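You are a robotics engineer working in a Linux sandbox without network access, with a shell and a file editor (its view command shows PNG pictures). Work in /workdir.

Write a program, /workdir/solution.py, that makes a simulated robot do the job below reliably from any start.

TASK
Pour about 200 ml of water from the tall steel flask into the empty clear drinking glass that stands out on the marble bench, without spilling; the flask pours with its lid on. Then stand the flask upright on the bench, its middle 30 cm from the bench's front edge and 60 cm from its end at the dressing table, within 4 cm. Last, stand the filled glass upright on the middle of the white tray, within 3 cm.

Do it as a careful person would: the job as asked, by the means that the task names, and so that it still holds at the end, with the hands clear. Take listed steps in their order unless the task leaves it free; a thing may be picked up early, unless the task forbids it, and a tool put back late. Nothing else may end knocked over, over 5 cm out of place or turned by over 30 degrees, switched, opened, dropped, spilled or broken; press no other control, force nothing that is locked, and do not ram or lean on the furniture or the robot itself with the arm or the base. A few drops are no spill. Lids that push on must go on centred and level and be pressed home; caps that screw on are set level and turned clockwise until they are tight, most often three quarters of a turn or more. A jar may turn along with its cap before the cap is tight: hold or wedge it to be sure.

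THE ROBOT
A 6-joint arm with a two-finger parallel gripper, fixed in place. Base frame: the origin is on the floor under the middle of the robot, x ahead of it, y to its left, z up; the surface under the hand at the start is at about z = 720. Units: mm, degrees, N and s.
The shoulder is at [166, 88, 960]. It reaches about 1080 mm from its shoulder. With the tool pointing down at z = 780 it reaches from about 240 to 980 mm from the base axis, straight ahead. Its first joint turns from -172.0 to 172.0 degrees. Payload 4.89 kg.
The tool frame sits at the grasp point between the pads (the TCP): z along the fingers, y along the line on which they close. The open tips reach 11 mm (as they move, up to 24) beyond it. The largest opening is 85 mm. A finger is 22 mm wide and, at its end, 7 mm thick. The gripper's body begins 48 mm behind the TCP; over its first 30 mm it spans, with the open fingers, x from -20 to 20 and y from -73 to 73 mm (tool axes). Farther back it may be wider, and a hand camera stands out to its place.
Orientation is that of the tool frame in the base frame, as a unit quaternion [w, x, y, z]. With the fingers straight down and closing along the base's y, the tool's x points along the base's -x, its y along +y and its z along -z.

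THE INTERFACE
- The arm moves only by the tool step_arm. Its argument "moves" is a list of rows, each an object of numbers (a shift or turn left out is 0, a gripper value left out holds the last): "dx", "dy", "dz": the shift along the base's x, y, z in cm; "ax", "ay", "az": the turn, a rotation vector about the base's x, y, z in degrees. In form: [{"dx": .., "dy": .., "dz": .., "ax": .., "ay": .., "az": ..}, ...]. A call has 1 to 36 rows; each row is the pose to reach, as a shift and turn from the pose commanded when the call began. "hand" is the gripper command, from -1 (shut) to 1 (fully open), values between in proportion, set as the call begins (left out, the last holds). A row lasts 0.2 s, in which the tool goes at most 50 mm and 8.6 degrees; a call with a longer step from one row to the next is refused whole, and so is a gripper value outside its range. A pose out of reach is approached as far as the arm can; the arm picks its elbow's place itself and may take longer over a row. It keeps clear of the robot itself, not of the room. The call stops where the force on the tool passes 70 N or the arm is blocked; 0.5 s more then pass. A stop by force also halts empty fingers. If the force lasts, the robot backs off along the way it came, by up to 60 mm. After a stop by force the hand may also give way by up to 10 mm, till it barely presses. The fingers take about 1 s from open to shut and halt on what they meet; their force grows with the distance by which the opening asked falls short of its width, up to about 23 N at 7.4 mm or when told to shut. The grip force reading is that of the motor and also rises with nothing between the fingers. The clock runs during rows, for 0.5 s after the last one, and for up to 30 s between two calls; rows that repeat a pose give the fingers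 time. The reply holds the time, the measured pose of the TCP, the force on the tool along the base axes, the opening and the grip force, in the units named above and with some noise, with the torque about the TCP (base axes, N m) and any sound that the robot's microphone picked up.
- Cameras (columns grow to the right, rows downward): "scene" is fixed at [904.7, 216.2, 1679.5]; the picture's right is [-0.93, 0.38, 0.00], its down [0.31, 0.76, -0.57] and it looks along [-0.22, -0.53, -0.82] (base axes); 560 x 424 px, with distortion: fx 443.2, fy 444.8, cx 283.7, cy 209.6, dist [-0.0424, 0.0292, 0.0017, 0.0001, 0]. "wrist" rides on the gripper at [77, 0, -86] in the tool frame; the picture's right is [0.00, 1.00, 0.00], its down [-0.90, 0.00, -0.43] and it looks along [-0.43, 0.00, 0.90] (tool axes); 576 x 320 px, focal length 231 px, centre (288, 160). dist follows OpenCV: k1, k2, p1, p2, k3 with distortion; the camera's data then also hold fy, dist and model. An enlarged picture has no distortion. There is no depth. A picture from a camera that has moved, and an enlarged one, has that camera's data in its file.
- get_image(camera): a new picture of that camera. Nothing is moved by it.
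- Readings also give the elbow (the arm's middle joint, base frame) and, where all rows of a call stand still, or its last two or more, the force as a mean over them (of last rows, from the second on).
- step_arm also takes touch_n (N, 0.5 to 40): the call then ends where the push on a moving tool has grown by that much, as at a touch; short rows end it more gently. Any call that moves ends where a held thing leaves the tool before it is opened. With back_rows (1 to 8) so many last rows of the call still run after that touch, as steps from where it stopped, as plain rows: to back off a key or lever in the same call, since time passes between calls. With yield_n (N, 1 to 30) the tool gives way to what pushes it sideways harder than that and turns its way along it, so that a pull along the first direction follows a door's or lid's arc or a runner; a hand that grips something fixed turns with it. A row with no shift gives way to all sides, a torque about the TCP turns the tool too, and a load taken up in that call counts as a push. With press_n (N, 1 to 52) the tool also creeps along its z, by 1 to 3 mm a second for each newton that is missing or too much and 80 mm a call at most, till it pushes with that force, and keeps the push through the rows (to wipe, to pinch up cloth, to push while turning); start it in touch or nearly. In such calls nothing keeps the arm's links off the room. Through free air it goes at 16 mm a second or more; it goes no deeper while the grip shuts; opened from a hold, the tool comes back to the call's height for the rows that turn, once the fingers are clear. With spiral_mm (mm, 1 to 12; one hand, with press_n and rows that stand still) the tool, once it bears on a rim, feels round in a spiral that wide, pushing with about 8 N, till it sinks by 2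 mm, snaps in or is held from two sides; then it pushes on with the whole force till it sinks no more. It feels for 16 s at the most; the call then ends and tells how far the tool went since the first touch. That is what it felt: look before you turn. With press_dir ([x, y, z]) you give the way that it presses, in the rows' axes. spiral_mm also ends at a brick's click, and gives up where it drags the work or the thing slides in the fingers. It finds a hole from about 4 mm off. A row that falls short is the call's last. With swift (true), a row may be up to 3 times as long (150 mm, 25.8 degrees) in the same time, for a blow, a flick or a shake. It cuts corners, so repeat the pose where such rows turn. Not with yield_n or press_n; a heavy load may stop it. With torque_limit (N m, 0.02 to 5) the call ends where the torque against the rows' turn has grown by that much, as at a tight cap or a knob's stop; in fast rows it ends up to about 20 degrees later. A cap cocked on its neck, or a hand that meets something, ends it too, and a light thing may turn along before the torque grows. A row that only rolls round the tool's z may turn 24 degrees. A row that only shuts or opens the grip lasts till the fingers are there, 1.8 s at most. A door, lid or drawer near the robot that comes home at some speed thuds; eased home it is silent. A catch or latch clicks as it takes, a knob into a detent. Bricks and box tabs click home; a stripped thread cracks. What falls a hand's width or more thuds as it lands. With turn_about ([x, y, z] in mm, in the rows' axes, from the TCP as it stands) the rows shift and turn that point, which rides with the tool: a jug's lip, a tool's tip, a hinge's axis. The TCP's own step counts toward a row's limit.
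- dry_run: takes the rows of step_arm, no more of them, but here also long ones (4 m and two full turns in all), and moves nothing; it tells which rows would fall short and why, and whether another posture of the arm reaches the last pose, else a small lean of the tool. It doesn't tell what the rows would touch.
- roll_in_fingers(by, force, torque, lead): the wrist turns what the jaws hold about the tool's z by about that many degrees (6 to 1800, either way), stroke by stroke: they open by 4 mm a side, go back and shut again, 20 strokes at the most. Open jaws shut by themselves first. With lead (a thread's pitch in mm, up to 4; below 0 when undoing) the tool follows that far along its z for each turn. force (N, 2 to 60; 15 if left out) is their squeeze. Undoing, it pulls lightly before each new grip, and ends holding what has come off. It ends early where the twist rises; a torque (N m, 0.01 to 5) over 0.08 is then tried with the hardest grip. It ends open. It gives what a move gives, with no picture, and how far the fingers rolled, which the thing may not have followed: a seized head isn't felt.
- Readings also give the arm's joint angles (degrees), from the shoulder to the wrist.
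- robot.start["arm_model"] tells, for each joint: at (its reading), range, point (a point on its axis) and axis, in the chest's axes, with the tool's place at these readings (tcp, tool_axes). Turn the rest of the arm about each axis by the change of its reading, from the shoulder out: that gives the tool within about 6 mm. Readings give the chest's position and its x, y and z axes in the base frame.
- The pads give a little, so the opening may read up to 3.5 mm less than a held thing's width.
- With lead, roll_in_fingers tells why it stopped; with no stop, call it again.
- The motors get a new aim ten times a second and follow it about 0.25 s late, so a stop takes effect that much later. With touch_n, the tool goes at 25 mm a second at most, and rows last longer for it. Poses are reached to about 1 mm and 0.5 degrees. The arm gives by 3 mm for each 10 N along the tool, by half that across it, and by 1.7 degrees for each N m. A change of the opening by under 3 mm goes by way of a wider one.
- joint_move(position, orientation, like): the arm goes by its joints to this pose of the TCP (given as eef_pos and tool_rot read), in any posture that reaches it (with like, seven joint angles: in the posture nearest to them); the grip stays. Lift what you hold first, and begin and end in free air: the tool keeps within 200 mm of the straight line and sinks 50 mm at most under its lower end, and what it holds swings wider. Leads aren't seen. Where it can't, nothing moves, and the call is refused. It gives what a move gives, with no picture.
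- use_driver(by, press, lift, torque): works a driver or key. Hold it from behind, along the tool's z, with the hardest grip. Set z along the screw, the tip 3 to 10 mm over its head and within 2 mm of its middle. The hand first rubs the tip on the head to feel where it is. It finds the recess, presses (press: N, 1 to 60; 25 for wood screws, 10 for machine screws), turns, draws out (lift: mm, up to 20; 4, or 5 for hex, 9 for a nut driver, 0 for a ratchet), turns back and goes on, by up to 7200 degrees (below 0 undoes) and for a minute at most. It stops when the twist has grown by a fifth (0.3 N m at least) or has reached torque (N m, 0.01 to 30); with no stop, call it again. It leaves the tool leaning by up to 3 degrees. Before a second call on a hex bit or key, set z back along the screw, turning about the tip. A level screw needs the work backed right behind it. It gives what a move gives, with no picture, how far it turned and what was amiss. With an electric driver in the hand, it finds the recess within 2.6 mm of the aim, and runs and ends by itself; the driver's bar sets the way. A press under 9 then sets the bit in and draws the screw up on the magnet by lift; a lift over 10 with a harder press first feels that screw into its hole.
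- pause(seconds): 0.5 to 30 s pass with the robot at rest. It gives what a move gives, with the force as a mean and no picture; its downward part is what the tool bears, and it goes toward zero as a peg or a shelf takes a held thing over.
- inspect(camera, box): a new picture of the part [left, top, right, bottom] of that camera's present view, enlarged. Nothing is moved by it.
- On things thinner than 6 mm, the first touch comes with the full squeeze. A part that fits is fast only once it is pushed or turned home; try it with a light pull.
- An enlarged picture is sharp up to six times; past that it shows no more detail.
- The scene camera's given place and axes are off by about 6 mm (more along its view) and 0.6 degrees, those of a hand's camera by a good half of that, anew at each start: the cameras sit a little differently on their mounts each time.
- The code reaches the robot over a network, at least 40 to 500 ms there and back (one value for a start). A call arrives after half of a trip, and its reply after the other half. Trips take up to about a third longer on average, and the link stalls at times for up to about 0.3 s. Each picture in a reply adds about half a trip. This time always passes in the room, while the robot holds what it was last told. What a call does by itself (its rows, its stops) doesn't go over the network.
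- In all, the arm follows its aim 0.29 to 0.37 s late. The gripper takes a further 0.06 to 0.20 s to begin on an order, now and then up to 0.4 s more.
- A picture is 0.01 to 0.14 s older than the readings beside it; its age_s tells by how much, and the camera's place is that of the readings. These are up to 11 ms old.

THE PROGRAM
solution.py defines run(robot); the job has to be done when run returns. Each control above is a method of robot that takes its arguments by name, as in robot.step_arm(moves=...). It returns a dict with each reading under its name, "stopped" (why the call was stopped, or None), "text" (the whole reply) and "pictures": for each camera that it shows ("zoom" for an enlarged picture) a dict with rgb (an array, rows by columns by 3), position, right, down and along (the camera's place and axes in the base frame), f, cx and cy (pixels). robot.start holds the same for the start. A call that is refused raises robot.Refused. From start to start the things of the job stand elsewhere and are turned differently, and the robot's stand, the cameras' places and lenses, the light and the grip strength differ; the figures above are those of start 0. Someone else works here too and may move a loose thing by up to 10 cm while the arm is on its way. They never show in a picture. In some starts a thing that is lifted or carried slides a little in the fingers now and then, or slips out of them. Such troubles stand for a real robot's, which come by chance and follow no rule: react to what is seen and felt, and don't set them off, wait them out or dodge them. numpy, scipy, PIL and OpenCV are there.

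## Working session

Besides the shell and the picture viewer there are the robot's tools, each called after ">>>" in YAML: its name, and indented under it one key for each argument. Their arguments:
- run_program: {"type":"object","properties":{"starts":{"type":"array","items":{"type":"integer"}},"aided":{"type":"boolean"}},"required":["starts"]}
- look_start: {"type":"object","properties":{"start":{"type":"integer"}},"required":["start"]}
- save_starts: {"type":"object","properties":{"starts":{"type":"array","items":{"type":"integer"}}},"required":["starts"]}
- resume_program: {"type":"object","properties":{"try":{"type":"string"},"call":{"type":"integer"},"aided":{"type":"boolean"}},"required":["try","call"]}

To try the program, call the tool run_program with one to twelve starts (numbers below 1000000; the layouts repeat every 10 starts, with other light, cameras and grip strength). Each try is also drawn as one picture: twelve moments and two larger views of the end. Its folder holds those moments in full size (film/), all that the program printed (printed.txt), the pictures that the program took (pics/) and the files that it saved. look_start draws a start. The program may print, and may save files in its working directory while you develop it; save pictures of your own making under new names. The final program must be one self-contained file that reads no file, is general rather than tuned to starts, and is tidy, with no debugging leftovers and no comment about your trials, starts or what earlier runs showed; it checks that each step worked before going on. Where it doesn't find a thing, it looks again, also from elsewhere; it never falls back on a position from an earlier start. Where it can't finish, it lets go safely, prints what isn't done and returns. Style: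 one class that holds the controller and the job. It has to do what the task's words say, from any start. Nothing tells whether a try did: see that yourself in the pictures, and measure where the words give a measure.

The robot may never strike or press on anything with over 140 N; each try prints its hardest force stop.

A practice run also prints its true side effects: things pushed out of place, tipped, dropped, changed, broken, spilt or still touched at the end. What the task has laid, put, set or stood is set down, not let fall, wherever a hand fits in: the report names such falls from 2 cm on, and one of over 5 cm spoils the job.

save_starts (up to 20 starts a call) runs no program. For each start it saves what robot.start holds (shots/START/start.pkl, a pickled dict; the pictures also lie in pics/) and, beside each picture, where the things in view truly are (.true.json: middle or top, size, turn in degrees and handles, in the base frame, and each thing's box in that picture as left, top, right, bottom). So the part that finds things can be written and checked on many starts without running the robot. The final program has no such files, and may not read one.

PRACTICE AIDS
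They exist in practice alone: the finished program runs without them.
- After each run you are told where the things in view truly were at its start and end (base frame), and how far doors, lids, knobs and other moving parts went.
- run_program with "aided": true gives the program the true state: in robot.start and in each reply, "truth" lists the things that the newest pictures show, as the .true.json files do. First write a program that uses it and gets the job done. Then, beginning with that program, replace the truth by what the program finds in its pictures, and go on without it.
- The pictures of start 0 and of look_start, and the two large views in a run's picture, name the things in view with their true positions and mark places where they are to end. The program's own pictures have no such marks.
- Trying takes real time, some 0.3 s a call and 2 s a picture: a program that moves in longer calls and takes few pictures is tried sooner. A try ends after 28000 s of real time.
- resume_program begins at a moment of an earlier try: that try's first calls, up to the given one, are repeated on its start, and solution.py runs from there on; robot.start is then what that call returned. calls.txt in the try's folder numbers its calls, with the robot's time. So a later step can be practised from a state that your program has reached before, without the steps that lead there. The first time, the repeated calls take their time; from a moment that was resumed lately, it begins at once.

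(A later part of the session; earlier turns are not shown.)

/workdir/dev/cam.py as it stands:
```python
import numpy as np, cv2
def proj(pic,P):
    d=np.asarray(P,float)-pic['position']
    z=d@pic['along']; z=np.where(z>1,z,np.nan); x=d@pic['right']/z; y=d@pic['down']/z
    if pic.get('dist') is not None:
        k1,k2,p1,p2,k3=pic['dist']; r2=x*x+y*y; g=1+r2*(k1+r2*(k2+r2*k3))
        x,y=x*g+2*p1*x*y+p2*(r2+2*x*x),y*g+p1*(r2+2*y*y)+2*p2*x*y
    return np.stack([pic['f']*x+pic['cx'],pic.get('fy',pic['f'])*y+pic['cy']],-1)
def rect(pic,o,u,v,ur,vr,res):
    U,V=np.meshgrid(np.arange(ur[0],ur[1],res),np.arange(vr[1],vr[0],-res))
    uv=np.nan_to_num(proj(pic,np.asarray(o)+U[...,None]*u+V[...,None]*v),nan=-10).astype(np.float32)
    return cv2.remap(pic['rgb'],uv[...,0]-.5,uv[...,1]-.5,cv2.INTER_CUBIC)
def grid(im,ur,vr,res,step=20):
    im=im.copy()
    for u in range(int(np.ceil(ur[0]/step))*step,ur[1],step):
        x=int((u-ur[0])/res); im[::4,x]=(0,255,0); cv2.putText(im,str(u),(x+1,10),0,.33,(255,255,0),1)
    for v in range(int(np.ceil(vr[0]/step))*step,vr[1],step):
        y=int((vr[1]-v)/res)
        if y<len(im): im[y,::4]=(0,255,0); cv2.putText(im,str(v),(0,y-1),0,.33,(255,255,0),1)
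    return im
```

```bash
cd /workdir/dev && cat motion.py && cat aided.py off.py t_cal.py show.py truth.py
```

```text
    # ------------------------------------------------------------------ moving and feeling

    def measured(self):
        w, x, y, z = self.reply["tool_rot"]
        return np.array(self.reply["eef_pos"], float), Rotation.from_quat([x, y, z, w])

    def follow(self, poses, speed, touch_n=None):
        """Go through these poses. False if the arm was stopped or fell short."""
        poses = np.atleast_2d(poses)
        places = np.vstack([self.aim[0], poses[:, :3]])
        turns = Rotation.concatenate([self.aim[1], turn_of(poses)])
        cost = np.maximum(np.linalg.norm(np.diff(places, axis=0), axis=1) / speed[0],
                          np.degrees((turns[1:] * turns[:-1].inv()).magnitude()) / speed[1])
        due = np.r_[0.0, np.cumsum(cost + 1e-6)]

        def at(ticks):
            return np.stack([np.interp(ticks, due, column) for column in places.T], 1), Slerp(due, turns)(ticks)

        ticks = np.linspace(0.0, due[-1], int(np.ceil(due[-1])) + 1)[1:]
        for call in np.array_split(ticks, (len(ticks) + 35) // 36):
            place, turn = at(call)
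            rows = np.hstack([(place - self.aim[0]) / 10.0, (turn * self.aim[1].inv()).as_rotvec(degrees=True)])
            moves = [dict(zip(("dx", "dy", "dz", "ax", "ay", "az"), row)) for row in rows.tolist()]
            self.reply = self.robot.step_arm(moves=moves, **({"touch_n": touch_n} if touch_n else {}))
            self.aim = place[-1], turn[-1]
            if self.reply["stopped"] or np.linalg.norm(self.measured()[0] - place[-1]) > 12.0:
                self.aim = self.measured()
                if touch_n:                          # a touch leaves the commanded pose on the path
                    place, turn = at(np.linspace(0.0, due[-1], 400))
                    nearest = np.argmin(np.linalg.norm(place - self.aim[0], axis=1))
                    self.aim = place[nearest], turn[nearest]
                axes = (self.aim[1] * LEVEL_HAND.inv()).as_matrix()
                self.pose = np.r_[self.aim[0], heading_of(axes[:, 0]),
                                  np.degrees([-np.arcsin(axes[2, 0]), np.arctan2(axes[2, 1], axes[2, 2])])]
                return False
        self.pose = poses[-1].copy()
        return True

    def must_follow(self, poses, speed):
        if not self.follow(poses, speed):
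            raise RuntimeError("the arm was stopped on its way")

    def swing_to(self, pose):
        """Go to the pose by the joints, with the wrist above the hand. False if the arm does not get there."""
        x, y, z, w = turn_of(pose).as_quat().tolist()
        joints = self.arm_shape(pose)[0][0]
        try:
            self.reply = self.robot.joint_move(position=pose[:3].tolist(), orientation=[w, x, y, z],
                                               like=joints.tolist())
        except self.robot.Refused:
            return False
        self.aim, self.pose = (pose[:3].copy(), turn_of(pose)), pose.copy()
        return np.abs(self.reply["joint angles"] - joints).max() < 20

    def cross(self, leg, speed):
        """Follow a leg in free air. Where the wrist's axes line up and the arm falls short, use the joints."""
        if not self.follow(leg, speed):
            off = np.linalg.norm(leg[:, :3] - self.pose[:3], axis=1) + 4.0 * np.abs(wrap(leg[:, 3] - self.pose[3]))
            rest = leg[np.argmin(off):]
            rest = np.vstack([rest[np.abs(self.arm_shape(rest)[0][:, 5]) > 10.0], leg[-1]])
            if self.reply["stopped"] or not self.swing_to(rest[0]):
                raise RuntimeError("the arm was stopped on its way")
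            self.must_follow(rest, speed)

    def set_hand(self, opening):
        """Ask for this opening (mm), wait for the fingers and tell the opening that they reach."""
        self.reply = self.robot.step_arm(moves=[{"dx": 0.0}] * 7, hand=opening / 42.5 - 1.0)
        return self.reply["grip_width"]

    def feel(self, seconds):
        """The mean force on the hand at rest, in N."""
        self.reply = self.robot.pause(seconds=seconds)
        return np.array(self.reply.get("mean force", self.reply["contact_force"]))

    def weigh(self, seconds):
        return -self.feel(seconds)[2]

    # ------------------------------------------------------------------ the arm among the things

    @staticmethod
    def arm_shape(poses):
        """Joint angles for poses with the wrist above the hand, and spheres that cover the arm."""
        poses = np.atleast_2d(poses)
        ahead = turn_of(poses).apply(UP)
        wrist = poses[:, :3] - TOOL_LENGTH * ahead
        span = np.maximum(np.hypot(*(wrist - ARM_BASE)[:, :2].T), WRIST_SIDE + 1.0)
        first = heading_of(wrist - ARM_BASE) - np.degrees(np.arcsin(WRIST_SIDE / span))
        out, left = bearing(first), bearing(first + 90.0)
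        forward = np.sum(ahead * out, 1)
        lean = np.arctan2(-ahead[:, 2] * np.sign(forward), np.abs(forward) + 0.01)
        link = np.sin(lean)[:, None] * out + np.cos(lean)[:, None] * UP
        upper_wrist = wrist + WRIST_LINK * link
        radius, height = np.sum((upper_wrist - ARM_BASE) * out, 1), upper_wrist[:, 2] - ARM_BASE[2]
        bend = np.arccos(np.clip((radius ** 2 + height ** 2 - UPPER_ARM ** 2 - FOREARM ** 2)
                                 / (2 * UPPER_ARM * FOREARM), -1, 1))
        lift = np.arctan2(radius, height) - np.arctan2(FOREARM * np.sin(bend), UPPER_ARM + FOREARM * np.cos(bend))
        swing = np.arctan2(np.sum(ahead * left, 1), np.sum(ahead * np.cross(left, link), 1))
        joints = np.stack([first, np.degrees(lift), 0 * first, np.degrees(bend), np.degrees(lift + bend - lean) - 90,
                           wrap(np.degrees(swing) - 90), poses[:, 5]], 1)
        elbow = ARM_BASE + UPPER_ARM * (np.sin(lift)[:, None] * out + np.cos(lift)[:, None] * UP)
        lower_wrist = upper_wrist - WRIST_SIDE * left
        links = ((ARM_BASE + WRIST_SIDE * left, elbow + WRIST_SIDE * left, 7, 60), (elbow, elbow + 60 * left, 2, 58),
                 (elbow, lower_wrist, 10, 42), (lower_wrist - 20 * left, upper_wrist, 4, 43),
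                 (upper_wrist + 10 * link, wrist, 3, 43), (wrist - 20 * ahead, wrist + 100 * ahead, 4, 43))
        centres = np.concatenate([np.linspace(a, b, n, axis=1) for a, b, n, _ in links], 1)
        return joints, centres, np.concatenate([np.full(n, r, float) for _, _, n, r in links])

    @staticmethod
    def hand_spheres(opening):
        """Spheres (x, y, z, radius in the tool frame) that cover the hand; the last is its camera."""
        half, tip = opening / 2.0, np.interp(opening, (25, 55, 85), (24, 20, 11))
        finger = [(half + 6, tip - 8, 15), (half + 7, tip - 24, 15), (half + 10, tip - 46, 21),
                  (half + 24, tip - 50, 17), (half / 2 + 36, -65, 22), (half / 2 + 8, -62, 24)]
        return np.array([(0, s * y, z, r) for s in (-1, 1) for y, z, r in finger]
                        + [(0, 0, -112, 42), (-38, 0, -97, 25), (77, 0, -90, 27)], float)

    def load_spheres(self, load, side):
        """Spheres in the tool frame that cover the flask or the glass in the hand."""
        if load == "glass":
            return np.array([(0, 0, 0, 40.0), (45, 0, -10, 44.0)])
        if load != "flask":
            return np.zeros((0, 4))
        rims = [(52 * x, 52 * y, h, 8) for x, y, _ in bearing(np.arange(0, 360, 45)) for h in (6, LID_TOP - 6)]
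        parts = np.array([(0, 0, h, 60) for h in np.linspace(56, 260, 6)] + rims
                         + [(88, 0, h, 20) for h in np.linspace(162, 270, 6)] + [(-66, 0, 284, 12)], float)
        out, across, up, radius = parts.T
        return np.stack([out - LOOP_OUT, side * (LOOP_UP - up), across - LOOP_DEPTH, radius], 1)

    @staticmethod
    def carried(poses, spheres):
        poses = np.atleast_2d(poses)
        return poses[:, None, :3] + np.einsum("nij,kj->nki", turn_of(poses).as_matrix(), spheres[:, :3])

    @staticmethod
    def cylinders(name, place):
        """Upright cylinders (middle, radius, height) that cover a thing which the arm could knock over."""
        if name != "flask":
            return [(place[:2], GLASS_RADIUS + 1.0, GLASS_HEIGHT)] if name == "glass" else []
        handle = bearing(place[2])[:2]
        return [(place[:2], LID_RADIUS, LID_TOP), (place[:2] + 82 * handle, 27.0, 284.0),
                (place[:2] - 62 * handle, 15.0, COLLAR_TOP)]

    def margin(self, poses, load=None, side=None, spare=None, **places):
        """The least room (mm) that these poses leave to the things, the furniture and the joints' ends.

        The hand and its load may come close to the thing named by spare. Things may be given other
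        places than those last seen.
        """
        joints, arm, arm_radii = self.arm_shape(poses)
        low, high = np.array([(-100, -80, -1, 20, -58, -163, -160), (100, 104, 1, 152, 260, 150, 160)], float)
        free = np.delete(np.minimum(joints - low, high - joints), 2, 1)
        span = np.linalg.norm(arm[:, -5, :2] - ARM_BASE[:2], axis=1)
        gaps = [SAFE + min(3.0 * free.min(), 2.0 * np.abs(joints[:, 5]).min(), span.min() - WRIST_SIDE - 25.0)]
        if np.abs(joints[:, 1] + joints[:, 3] - joints[:, 4] - 90).max() > 62:
            gaps.append(0.0)
        held = np.vstack([self.hand_spheres(55.0 if spare == "flask" else 85.0),
                          self.load_spheres(load, side or self.side)])
        centres = np.concatenate([arm, self.carried(poses, held)], 1)
        radii, first = np.r_[arm_radii, held[:, 3]], len(arm_radii)

        local = self.in_bench_frame(centres)
        for box_low, box_high in FURNITURE:
            outside = np.maximum(np.maximum(box_low - local, local - box_high), 0.0)
            gaps.append((np.linalg.norm(outside, axis=-1) - radii).min())

        def gap(middle, radius, height, among):
            beside = np.linalg.norm(centres[:, among, :2] - middle, axis=-1) - radius
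            above = local[:, among, 2] - height
            outside = np.hypot(np.maximum(beside, 0), np.maximum(above, 0))
            return (outside + np.minimum(np.maximum(beside, above), 0) - radii[among]).min()

        for name, place in {**self.places, **places}.items():
            if place is not None and name != load:
                gaps += [gap(*part, slice(first if name == spare else None)) for part in self.cylinders(name, place)]
        gaps += [gap(*part, slice(first - 7, None)) for part in (((0, 0), 215.0, 90.0), (ARM_BASE[:2], 85.0, 310.0))]
        own = np.linalg.norm(centres[:, first:, None] - arm[:, None, :19], axis=-1)
        return min(*gaps, (own - radii[first:, None] - arm_radii[:19]).min(), AMPLE)

    @staticmethod
    def between(start, end, about_wrist=False, draw_in=0.0):
        """Poses from start to end: straight, or with the wrist on an arc round the robot."""
        ends = np.array([start, end], float)
        ends[:, 3] = wrap(ends[:, 3], heading_of(ends[0, :2] + ends[1, :2] - 2 * ARM_BASE[:2]) + 60.0)
        poses = np.linspace(*ends, 25)
        if about_wrist:
            wrist = ends[:, :3] - TOOL_LENGTH * turn_of(ends).apply(UP) - ARM_BASE
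            radius = np.linspace(*np.hypot(*wrist[:, :2].T), 25)
            radius += draw_in * (450.0 - radius) * np.sin(np.linspace(0, np.pi, 25))
            poses[:, :2] = (ARM_BASE + radius[:, None] * bearing(np.linspace(*heading_of(wrist), 25))
                            + TOOL_LENGTH * turn_of(poses).apply(UP))[:, :2]
        return poses

    def route(self, start, end, load=None, side=None, **places):
        """The margin and the legs of the best way up, across, and down to the end pose."""
        best = None
        for height in (BENCH_Z, TRAVEL_Z) if load == "glass" else (TRAVEL_Z,):
            pitch = start[4] if load else 0.0
            top = [np.r_[pose[:2], max(pose[2], height), pose[3], pitch, pose[5]] for pose in (start, end)]
            rise, descent = self.between(start, top[0]), self.between(top[1], end)
            most = self.margin(descent, load, side, **places)
            for shape in ((False, 0.0), (True, 0.0), (True, 0.5), (True, 1.0)):
                across = self.between(*top, *shape)
                room = min(most, self.margin(across, load, side, **places))
                if best is None or room > best[0] + 2.0:
                    best = room, (rise, across, descent)
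                if room >= most or most < 0:
                    break
            if best[0] >= SAFE:
                break
        return best

    def travel(self, end, watch=None):
        """Go to the pose. False, and not there, if the watched thing is no longer where it was."""
        room, (rise, across, descent) = self.route(self.pose, end, self.load)
        if room < SAFE / 3:
            raise RuntimeError("there is no free way")
        for leg in (rise, across):
            if np.abs(leg[-1] - leg[0]).max() > 0.5:
                self.cross(leg, LADEN if self.load else FREE)
        if np.abs(descent[-1] - descent[0]).max() > 0.5:
            if watch and not self.still_there(watch):
                return False
            if not self.follow(descent, LADEN, touch_n=4.0 if watch else None):
                self.must_follow(descent[0], LADEN)
                if not watch:
                    raise RuntimeError("the arm met something on its way down")
                self.search(watch)
                return False
        return not watch or self.still_there(watch)

    def level_wrist(self, facing):
        """Change to the posture with the wrist above a level hand, high above the bench."""
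        for turn, reach in itertools.product((0, -15, 15, -30), (620, 700)):
            if self.swing_to(np.r_[bearing(facing + turn)[:2] * reach, SURVEY_Z + 50.0, facing + turn, 0.0, 0.0]):
                return
        raise RuntimeError("the arm could not level its hand")

import sys,time,pickle; sys.path.insert(0,'/workdir/dev')
import numpy as np
from job import *
from truth import places_of
from base import flask_pose
np.set_printoptions(precision=1,suppress=True,linewidth=200)
def T_of(r):
    t=r.get('truth') or []
    if isinstance(t,dict): t=t['things']
    return {x['name']:x for x in t}
class Spy:
    def __init__(s,robot): s.r=robot; s.start=robot.start; s.Refused=robot.Refused; s.T=T_of(robot.start); s.n=0; s.fresh={}
    def __getattr__(s,name):
        f=getattr(s.r,name)
        def g(**k):
            r=f(**k); s.n+=1
            assert s.n<450
            if r.get('pictures'): s.fresh=T_of(r); s.T.update(s.fresh)
            if name in('step_arm','pause','joint_move'):
                o={a:b for a,b in k.items() if a not in('moves','like','position','orientation')}
                print(f"#{s.n} t{r['t']:.0f} {name}",len(k.get('moves',[])) or '',o or '','p',r['eef_pos'],'F',r.get('mean force',r['contact_force']),'M',r['moment'],'w',r['grip_width'],'q5 %.0f q6 %.0f'%tuple(r['joint angles'][5:]),('STOP '+r['stopped'][:70]) if r['stopped'] else '',r.get('sound') or r.get('sounds') or '')
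                s.text=r['text']; s.q=r['joint angles']
            return r
        return g
class Logged(Job):
    dump=None
    def look(s,name=None,cameras=('wrist','scene')):
        V=Job.look(s,name,cameras)
        for v in V: v['id']=s.robot.n
        if s.dump is not None:
            s.dump.append(dict(name=name,near=None if name is None else s.places[name].copy(),pose=s.pose.copy(),load=s.load,side=s.side,width=s.reply['grip_width'],measured=s.measured(),pics=s.raw[-len(cameras):],T=dict(s.robot.T),n=s.robot.n))
        T=s.robot.T
        if 'steel flask' in T:
            f=T['steel flask']; msg=f"      look {name}: flask {places_of(T)['flask']} tilt {f['tilt']}"
            if s.load=='flask' and 'flask lid' in T:
                o,R=flask_pose(T); tip=o+R@[-75,0,291]; p,Rt=s.measured(); g=np.array(T['drinking glass']['centre'])
                d=tip-g-[0,0,66]; msg+=f" real tilt {np.degrees(np.arccos(R[2,2])):.1f} cmd {90-abs(s.pose[5]):.1f} tip(tool) {Rt.inv().apply(tip-p)} tip-rim: along {d@bearing(s.pose[3]+90*s.side):.1f} side {d@bearing(s.pose[3]):.1f} up {d[2]:.1f} poured {s.poured:.0f}"
            g=T.get('drinking glass',{}); print(msg,'glass',g.get('centre'),g.get('tilt'))
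        return V
    def follow(s,poses,speed,**k):
        ok=Job.follow(s,poses,speed,**k)
        if not ok and not s.reply['stopped']: print('SHORT of',np.atleast_2d(poses)[-1],'model',s.arm_shape(np.atleast_2d(poses)[-1])[0],'real',s.robot.q,s.robot.text[:600])
        return ok
    def view_of(s,camera,picture):
        s.raw=getattr(s,'raw',[])[-1:]+[(camera,picture)]
        return s.make_view(camera,picture)
    def make_view(s,camera,picture): return Job.view_of(s,camera,picture)
for n in 'plan_hook plan_pour plan_stand plan_serve plan_push take set_down carry_glass bring_glass search still_there glass_stays felt_lip'.split():
    def mk(n,f):
        def g(s,*a,**k):
            plan=n.startswith('plan'); d=getattr(s,'depth',0); s.depth=d+plan
            if n in('take','set_down','search'): print('>>',n,a[:1])
            try: r=f(s,*a,**k)
            finally: s.depth=d
            if d==0 and (n!='plan_serve' or s.load): print('<<',n,r)
            return r
        return g
    setattr(Logged,n,mk(n,getattr(Job,n)))
class Aided(Logged):
    def make_view(s,camera,picture): return {}
    def calibrate(s,v): pass
    def find_bench(s,v): return places_of(s.robot.T)['bench']
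    def find(s,name,v,near=None): return places_of(s.robot.T)[name]
def go(cls,robot):
    j=cls(Spy(robot)); j.dump=[]
    try: j.run()
    finally: pickle.dump(dict(start=robot.start,looks=j.dump),open('dump.pkl','wb'))
import pickle,sys,glob,time; sys.path.insert(0,'/workdir/dev')
from job import *
from truth import places_of
np.set_printoptions(precision=1,suppress=True,linewidth=220)
class R:
    def __init__(s,start): s.start=start
def dumps(pat): return sorted(f for p in pat for f in glob.glob(f'/workdir/runs/{p}/dump.pkl'))
def views_of(j,L):
    j.pose,j.load,j.side=L['pose'],L['load'],L['side']; j.reply={**j.reply,'grip_width':L['width']}
    return [j.view_of(c,p) for c,p in L['pics']]
def begin(f):
    D=pickle.load(open(f,'rb')); j=Job(R(D['start'])); V=[v for L in D['looks'][:6] for v in views_of(j,L)]
    return D,j,V
def calibrated(f):
    import os
    D,j,V=begin(f); c=f.replace('dump.pkl','cal.pkl')
    if os.path.exists(c):
        j.mounts,j.bench=pickle.load(open(c,'rb'))
        for v in V: v.update(j.corrected(v['given'],j.mounts[v['name']]))
    else:
        j.bench=j.find_bench(V); j.calibrate(V); j.bench=j.find_bench(V); pickle.dump((j.mounts,j.bench),open(c,'wb'))
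    return D,j,V
from off import *
for f in dumps(sys.argv[1:]):
    D,j,V=begin(f); T=places_of(D['looks'][5]['T'])['bench']
    def err(b): return None if b is None else np.r_[(b[:2]-T[:2])@bearing(T[2]+np.array([0,90]))[:,:2].T,wrap(b[2]-T[2])]
    t=time.time(); j.bench=j.find_bench(V); e0=err(j.bench); t1=time.time(); j.calibrate(V); t2=time.time(); j.bench=j.find_bench(V)
    p,r,r0=j.debug; n=np.linalg.norm(r,axis=1)
    print(f.split('/')[3],e0,err(j.bench),np.array(j.debug_bench),'n',len(p),'scene',(p[:,1]>5).sum(),'med %.2f->%.2f'%(np.median(np.linalg.norm(r0,axis=1)),np.median(n)),'in %.2f'%(n<2).mean(),np.round(j.mounts['wrist'][:3],1),np.round(j.mounts['wrist'][3:],2).tolist(),j.mounts['scene'],'%.1f %.1f'%(t1-t,t2-t1))
import pickle,sys,numpy as np,cv2
# show.py out cols camera name run:lookidx...
out,cols,cam=sys.argv[1],int(sys.argv[2]),sys.argv[3]; ims=[]
for a in sys.argv[4:]:
    r,name,*idx=a.split(':'); D=pickle.load(open(f'/workdir/runs/{r}/dump.pkl','rb'))
    Ls=[L for L in D['looks'] if str(L['name'])==name and any(c==cam for c,p in L['pics'])]
    if idx: Ls=[Ls[int(i)] for i in idx[0].split(',')]
    for L in Ls:
        im=dict(L['pics'])[cam]['rgb'].copy(); cv2.putText(im,f"{r[-2:]} #{L['n']}",(2,12),0,.45,(0,255,0),1); ims.append(im)
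h=max(i.shape[0] for i in ims); w=max(i.shape[1] for i in ims)
M=np.zeros((h*((len(ims)+cols-1)//cols),w*cols,3),np.uint8)
for k,i in enumerate(ims): M[k//cols*h:k//cols*h+i.shape[0],k%cols*w:k%cols*w+i.shape[1]]=i
cv2.imwrite(out,M[...,::-1])
import numpy as np
from base import hd, axis_of, bench_of
def places_of(T):
    out={}
    if 'steel flask' in T:
        c,u=axis_of(T); out['flask']=np.r_[c[:2],T['steel flask']['yaw']]
    if 'drinking glass' in T: out['glass']=np.r_[T['drinking glass']['centre'][:2],0.]
    if 'white tray' in T:
        t=T['white tray']; out['tray']=np.r_[t['centre'][:2],t['yaw']+(90 if t['size'][0]<t['size'][1] else 0)]
    if 'marble bench' in T:
        o,x,y=bench_of(T); out['bench']=np.r_[o[:2],T['marble bench']['yaw']]
    return out
```

```bash
cd /workdir/dev && cat base.py fake.py && python show.py /tmp/a.png 3 wrist 019_start30:None && python show.py /tmp/b.png 3 wrist 019_start30:flask 019_start31:flask && python - <<'E'
import pickle
D=pickle.load(open('/workdir/runs/019_start30/dump.pkl','rb'))
for L in D['looks']: print(L['n'],L['name'],L['load'],[c for c,p in L['pics']],L['pose'].round(0))
E
```

```text
import numpy as np, pickle, cv2
from scipy.spatial.transform import Rotation as Rot
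def q2R(q): return Rot.from_quat([q[1],q[2],q[3],q[0]]).as_matrix()
def R2q(R):
    q=Rot.from_matrix(R).as_quat(); return [float(q[3]),float(q[0]),float(q[1]),float(q[2])]
def unit(v): v=np.asarray(v,float); return v/np.linalg.norm(v)
def frame(z,xhint):
    z=unit(z); x=np.asarray(xhint,float); x=unit(x-z*(x@z)); return np.stack([x,np.cross(z,x),z],1)
def hd(a): a=np.radians(a); return np.array([np.cos(a),np.sin(a),0.])
UP=np.array([0,0,1.])
class Dev:
    def __init__(s,robot):
        s.r=robot; s.last=robot.start; s.sync(); s.n=0; s.log=[]
    def sync(s):
        s.p=np.array(s.last['eef_pos'],float); s.R=q2R(s.last['tool_rot'])
    def truth(s,rep=None):
        t=(rep or s.last).get('truth')
        if isinstance(t,dict): t=t['things']
        return {x['name']:x for x in t}
    def rows(s,poses):
        out=[]
        for p,R in poses:
            d=(p-s.p)/10; a=np.degrees(Rot.from_matrix(R@s.R.T).as_rotvec())
            out.append(dict(dx=d[0],dy=d[1],dz=d[2],ax=a[0],ay=a[1],az=a[2]))
        return [{k:float(v) for k,v in r.items()} for r in out]
    def path(s,poses,**kw):
        for i in range(0,len(poses),36):
            ch=poses[i:i+36]
            s.last=s.r.step_arm(moves=s.rows(ch),**kw)
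            if s.last['stopped']:
                print('STOP',s.last['stopped']); s.sync(); break
            s.p,s.R=ch[-1]
        return s.last
    def line(s,p,R=None,v=40,w=7):
        R=s.R if R is None else R; p=np.asarray(p,float)
        rv=Rot.from_matrix(R@s.R.T).as_rotvec()
        n=max(1,int(np.ceil(max(np.linalg.norm(p-s.p)/v,np.degrees(np.linalg.norm(rv))/w))))
        return [(s.p+(p-s.p)*k/n,Rot.from_rotvec(rv*k/n).as_matrix()@s.R) for k in range(1,n+1)]
    def go(s,p,R=None,v=40,w=7,**kw): return s.path(s.line(p,R,v,w),**kw)
    def hand(s,h,n=5): return s.path([(s.p,s.R)]*n,hand=h)
    def show(s,tag='',rep=None):
        r=rep or s.last
        print(tag,{k:r[k] for k in ('t','eef_pos','contact_force','moment','grip_width','grasp_force','joint angles') if k in r})
    def snap(s,cam,name,box=None):
        r=s.r.inspect(camera=cam,box=box) if box else s.r.get_image(camera=cam)
        pic=r['pictures']['zoom' if box else cam]
        pickle.dump(pic,open(name+'.pkl','wb')); cv2.imwrite(name+'.png',pic['rgb'][...,::-1])
        return r
def next_exp():
    n=int(open('/workdir/dev/n.txt').read()); open('/workdir/dev/n.txt','w').write(str(n+1)); return n
def flask(d,tag=''):
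    r=d.r.get_image(camera='scene'); T=d.truth(r); f=T.get('steel flask')
    if f is None: print('   no flask'); return T
    lid=T.get('flask lid',{}).get('centre'); print('   flask',tag,f['centre'],f['yaw'],'tilt',f['tilt'],'handle',f['handles'],'lid',lid); return T
def axis_of(T):
    f=T['steel flask']; u=hd(f['yaw']); c=np.array(f['centre'])-u*15.3; c[2]=720; return c,u
def brief(tag,r):
    F=r.get('mean force',r['contact_force'])
    print(tag,'p',r['eef_pos'],'F',F,'M',r['moment'],'w',r['grip_width'],'g',r['grasp_force'],r.get('stopped') or '')
from cam import proj
def zoom(d,name,p,half=60):
    c=proj(d.r.start['pictures']['scene'],p); b=[max(0,int(c[0]-half)),max(0,int(c[1]-half*.75)),min(560,int(c[0]+half)),min(424,int(c[1]+half*.75))]
    return d.snap('scene',name,b)
def flask_pose(T):
    f=T['steel flask']; C=np.array(f['centre']); H=np.array(f['handles'][0])
    if 'flask lid' not in T: return None
    L=np.array(T['flask lid']['centre'])
    M=np.array([[15.3,0,146],[99.5,0,213],[0,0,292.]]); W=np.array([C,H,L])
    R=Rot.align_vectors(W-W.mean(0),M-M.mean(0))[0].as_matrix(); return W.mean(0)-R@M.mean(0),R
def inhand(d,tag,rep=None):
    T=d.truth(d.r.get_image(camera='scene')); r=rep or d.last
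    try: o,R=flask_pose(T)
    except Exception: print(tag,'no truth'); return
    p=np.array(r['eef_pos']); Rt=q2R(r['tool_rot']); tip=o+R@[-75,0,291]
    print(tag,'tilt %.1f'%np.degrees(np.arccos(R[2,2])),'tip(tool)',Rt.T@(tip-p),'tcp(flask)',R.T@(p-o),'axis(tool)',np.degrees(Rt.T@R[:,2]),'tip',tip)
def rotv(v,deg): return Rot.from_rotvec(unit(v)*np.radians(deg)).as_matrix()
import json
def load_shot(i):
    s=pickle.load(open(f'/workdir/shots/{i}/start.pkl','rb')); T={}
    for c in ('scene','wrist'):
        for t in json.load(open(f'/workdir/shots/{i}/pics/000_{c}.true.json'))['things']: T[t['name']]=t
    return s,T
def bench_of(T):
    b=T['marble bench']; x=hd(b['yaw']); y=np.cross(UP,x); return np.array(b['top'])-605*x-390*y,x,y
import sys,time; sys.path.insert(0,'/workdir/dev')
import numpy as np, job
from job import *
from base import load_shot
from truth import places_of
np.set_printoptions(precision=0,suppress=True,linewidth=200)
class Fake:
    class Refused(Exception): pass
    def __init__(s,i):
        s.start,T=load_shot(i); s.P=places_of(T); s.p=np.array(s.start['eef_pos']); w,x,y,z=s.start['tool_rot']; s.R=Rotation.from_quat([x,y,z,w]); s.w=85; s.t=0; s.lost=0; s.calls=0
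    def rep(s,**k):
        x,y,z,w=s.R.as_quat(); j=s.job; W=0; s.calls+=1
        if j.load and s.p[2]>j.taken_at[2]+8: W=17.7-s.lost if j.load=='flask' else 3.5
        if j.load=='flask':
            tilt=90-abs(j.pose[5]); s.lost=max(s.lost,(tilt-75)*.7)
        return dict(eef_pos=s.p,tool_rot=[w,x,y,z],contact_force=[0,0,-W],moment=[0,0,0],grip_width=s.w,stopped=None,**k)
    def step_arm(s,moves,hand=None,**k):
        A=np.array([[m.get(k,0) for k in ('dx','dy','dz','ax','ay','az')] for m in moves]); assert 1<=len(A)<=36
        P=np.vstack([[0,0,0],A[:,:3]*10]); R=Rotation.from_rotvec(np.vstack([[0,0,0],A[:,3:]]),degrees=True)
        assert np.linalg.norm(np.diff(P,axis=0),axis=1).max()<=50 and np.degrees((R[1:]*R[:-1].inv()).magnitude()).max()<=8.6
        s.p=s.p+P[-1]; s.R=R[-1]*s.R; s.t+=.2*len(A)+.5
        if hand is not None:
            s.w=(hand+1)*42.5
            if s.w>80 and abs(s.p[2]-932)<1: s.w=75
            if s.w<5 and s.p[2]<850: s.w=68
        return s.rep()
    def joint_move(s,position,orientation,like):
        s.p=np.array(position); w,x,y,z=orientation; s.R=Rotation.from_quat([x,y,z,w]); return s.rep(**{'joint angles':like})
    def pause(s,seconds): s.t+=seconds; return s.rep()
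class J(Job):
    def look(s,name=None,cameras=0): return []
    def calibrate(s,v): pass
    def find_bench(s,v): return s.robot.P['bench']
    def find(s,name,v,near=None): return s.robot.P[name].copy() if s.places[name] is None else s.places[name]
    def felt_lip(s): return np.array([-154,-s.side*81,-14.])
for n in 'plan_hook plan_pour plan_stand plan_serve plan_push'.split():
    def mk(n,f):
        def g(s,*a,**k):
            s.depth=getattr(s,'depth',0)+1; t=time.time(); r=f(s,*a,**k); s.depth-=1
            if s.depth==0 and V and (n!='plan_serve' or s.load): print('   ',n,'%.1fs'%(time.time()-t),[x if isinstance(x,tuple) else np.round(x).tolist() for x in r])
            return r
        return g
    setattr(J,n,mk(n,getattr(Job,n)))
V=True
if __name__=='__main__':
    a=sys.argv[1:]
    if a[0]=='rand':
        V=False; rg=np.random.default_rng(int(a[1]))
        for k in range(int(a[2])):
            i=k%20; r=Fake(i); n=rg.choice(['flask','glass','tray']); d=bearing(rg.uniform(0,360))[:2]*rg.uniform(40,100); r.P[n][:2]+=d; r.P[n][2]+=rg.uniform(-20,20)
            print(i,n,d,end=' '); j=J(r); r.job=j; j.run()
    else:
      for i in map(int,a):
        r=Fake(i); j=J(r); r.job=j; t=time.time(); print(i); j.run(); print('    sim %.0f s, %d calls, cpu %.1f'%(r.t,r.calls,time.time()-t))
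3 None None ['wrist'] [ 489. -105. 1230.  -62.   85.  180.]
5 None None ['wrist'] [ 272. -420. 1230.  -12.   85.  180.]
9 None None ['wrist', 'scene'] [ 298. -498. 1230.  -69.   35.    0.]
12 None None ['wrist', 'scene'] [ 436. -469. 1230.  -22.   28.  -35.]
15 None None ['wrist', 'scene'] [ 637. -172. 1230.  -65.   35.   20.]
18 None None ['wrist', 'scene'] [ 529. -183. 1230.  -19.   35.    0.]
23 flask None ['wrist', 'scene'] [ 548. -363. 1150.  -83.    0.   90.]
26 flask None ['wrist', 'scene'] [ 548. -363.  990.  -83.    0.   90.]
35 flask None ['wrist', 'scene'] [ 556. -363. 1190.  -60.   25.    0.]
40 flask None ['wrist', 'scene'] [ 477. -457. 1190.  -20.   25.    0.]
45 flask None ['wrist', 'scene'] [ 549. -438. 1150.  -85.    0.   90.]
48 flask None ['wrist', 'scene'] [ 549. -438.  932.  -85.    0.   90.]
51 flask None ['wrist', 'scene'] [ 552. -473.  932.  -85.    0.   90.]
60 glass flask ['scene'] [ 724. -285. 1099.  -10.    0.   90.]
64 glass flask ['scene'] [ 726. -275. 1013.  350.    0.   30.]
68 glass flask ['scene'] [ 731. -258.  994.  350.    0.   20.]
72 glass flask ['scene'] [ 731. -256.  995.  350.    0.   19.]
76 glass flask ['scene'] [ 732. -255.  997.  350.    0.   18.]
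80 glass flask ['scene'] [ 732. -253.  999.  350.    0.   17.]
84 glass flask ['scene'] [ 734. -251. 1001.  350.    0.   16.]
88 glass flask ['scene'] [ 735. -249. 1003.  350.    0.   15.]
95 glass flask ['scene'] [ 729. -278. 1011.  350.    0.   30.]
99 glass flask ['scene'] [ 735. -246. 1005.  350.    0.   14.]
103 glass flask ['scene'] [ 735. -246. 1006.  350.    0.   13.]
107 glass flask ['scene'] [ 736. -246. 1006.  350.    0.   13.]
126 flask None ['wrist', 'scene'] [ 429. -405.  932.  -30.   -0.   91.]
128 tray None ['wrist', 'scene'] [ 429. -405.  932.  -30.   -0.   91.]
133 glass None ['wrist', 'scene'] [ 645.  -88. 1150.  -20.    0.    0.]
136 glass None ['wrist', 'scene'] [645. -88. 800. -20.   0.   0.]
139 glass None ['wrist', 'scene'] [ 678. -100.  800.  340.    0.    0.]
165 tray glass ['wrist', 'scene'] [1027. -339.  832.  -40.    0.    0.]
178 glass None ['wrist', 'scene'] [ 858. -277. 1190.  -20.   25.    0.]
180 glass None ['wrist', 'scene'] [ 858. -277. 1190.  -20.   25.    0.]
182 tray None ['wrist', 'scene'] [ 858. -277. 1190.  -20.   25.    0.]
184 flask None ['wrist', 'scene'] [ 858. -277. 1190.  -20.   25.    0.]
```

View /tmp/a.png

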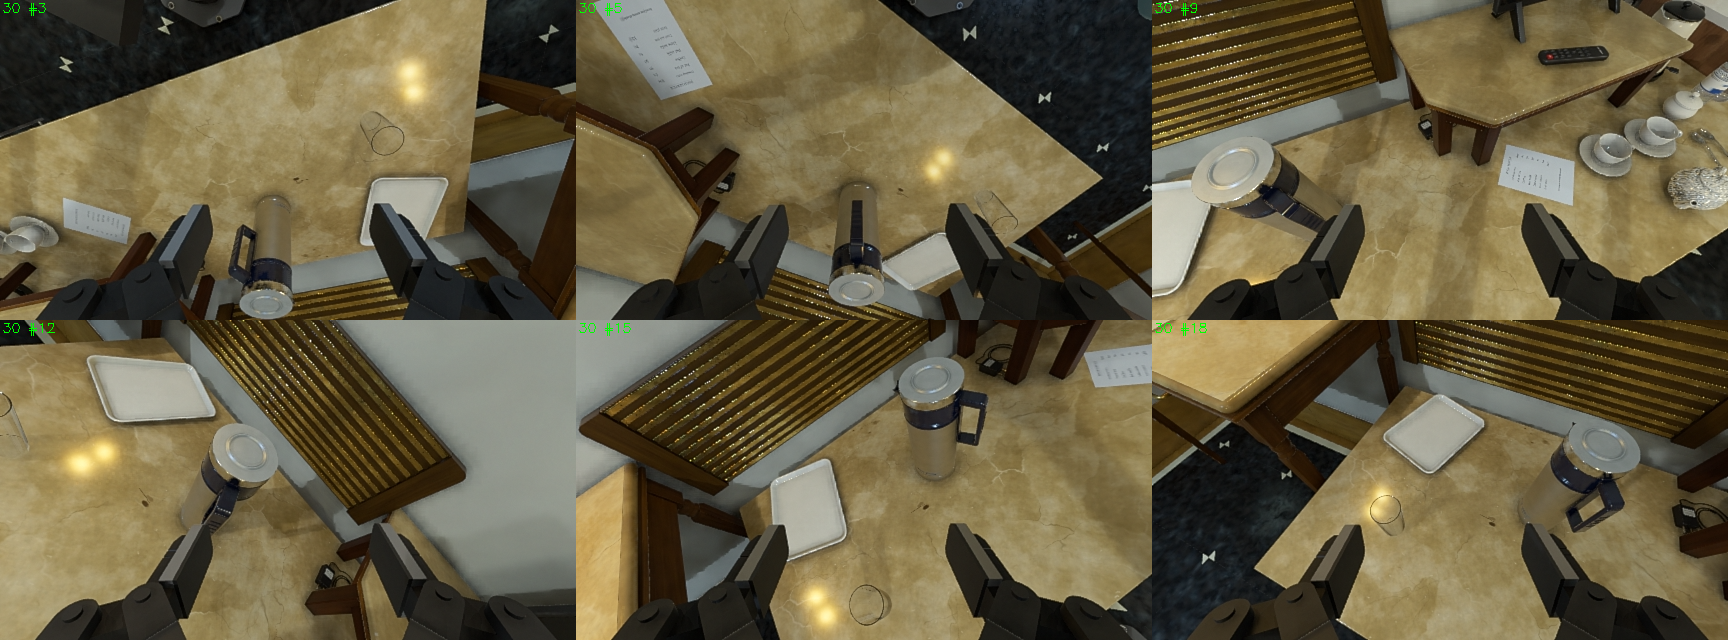

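View /tmp/b.png

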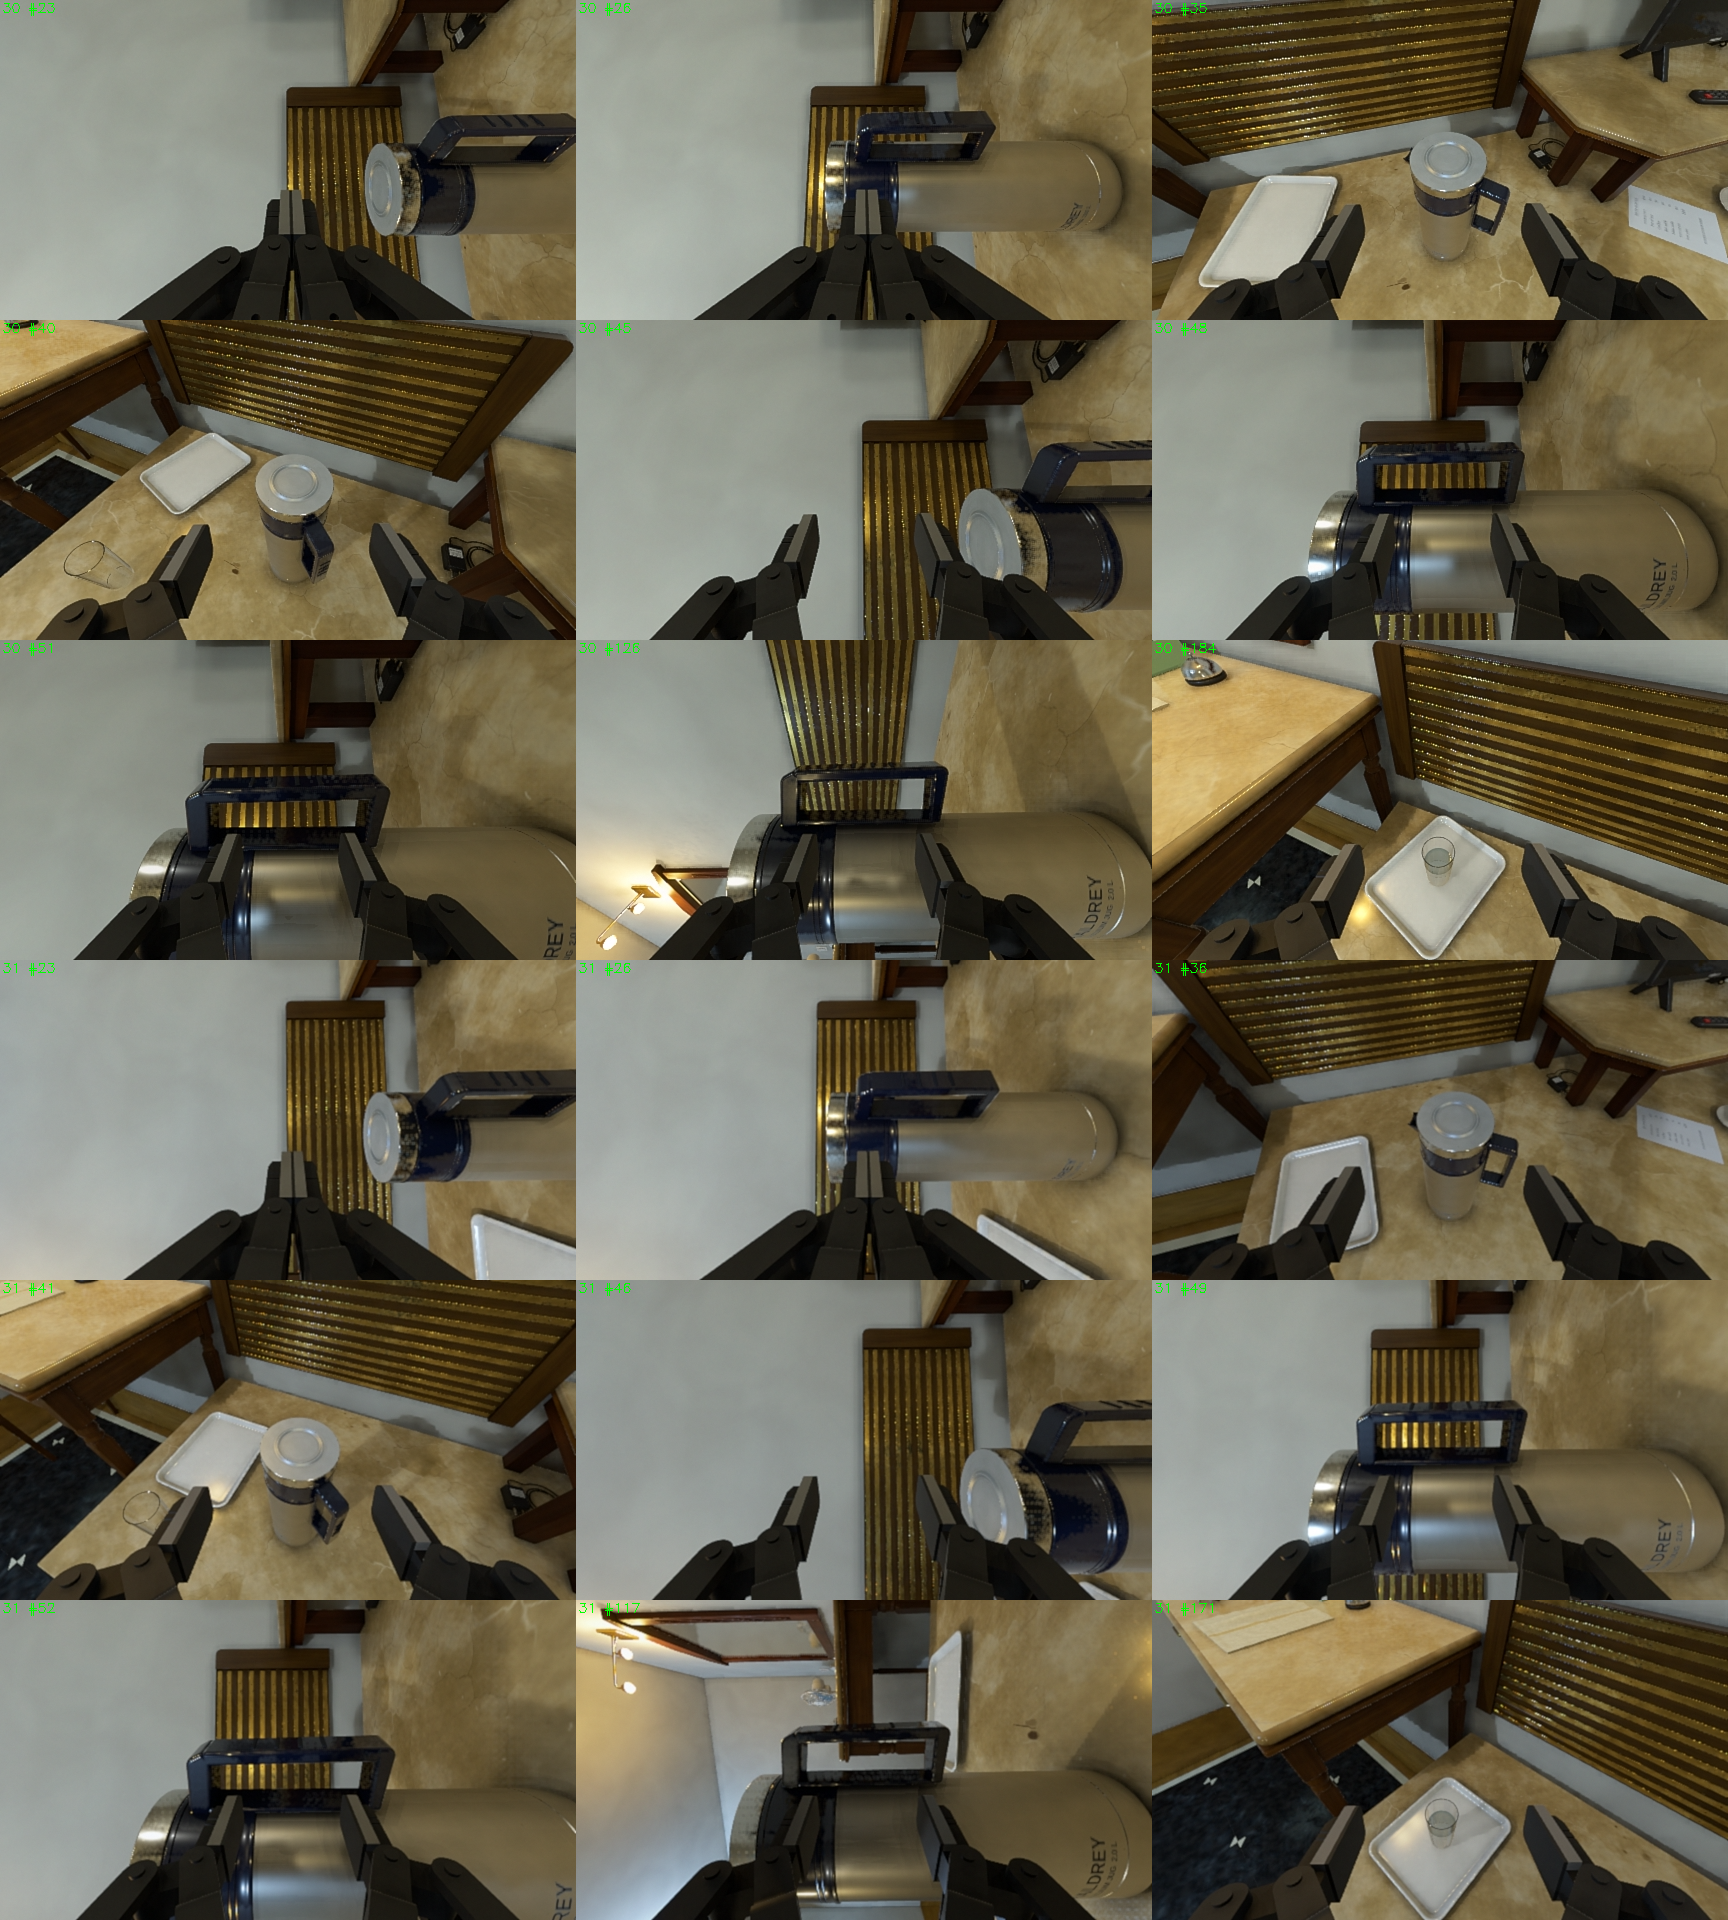

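```bash
cd /workdir/dev && python show.py /tmp/a.png 3 wrist 019_start30:glass:0,1,2 019_start32:glass:0,1,2 019_start35:glass:0,1,2 019_start37:glass:0,1,2 && python show.py /tmp/b.png 4 scene 019_start30:glass:0,1,6,11 019_start32:glass:0,1,6,-5 019_start35:glass:0,6,-4,-1 && python - <<'E'
import cv2
a=cv2.imread('/tmp/b.png'); cv2.imwrite('/tmp/b.png',cv2.resize(a,None,fx=.75,fy=.75,interpolation=cv2.INTER_AREA))
E
```

```text
(no output)
```

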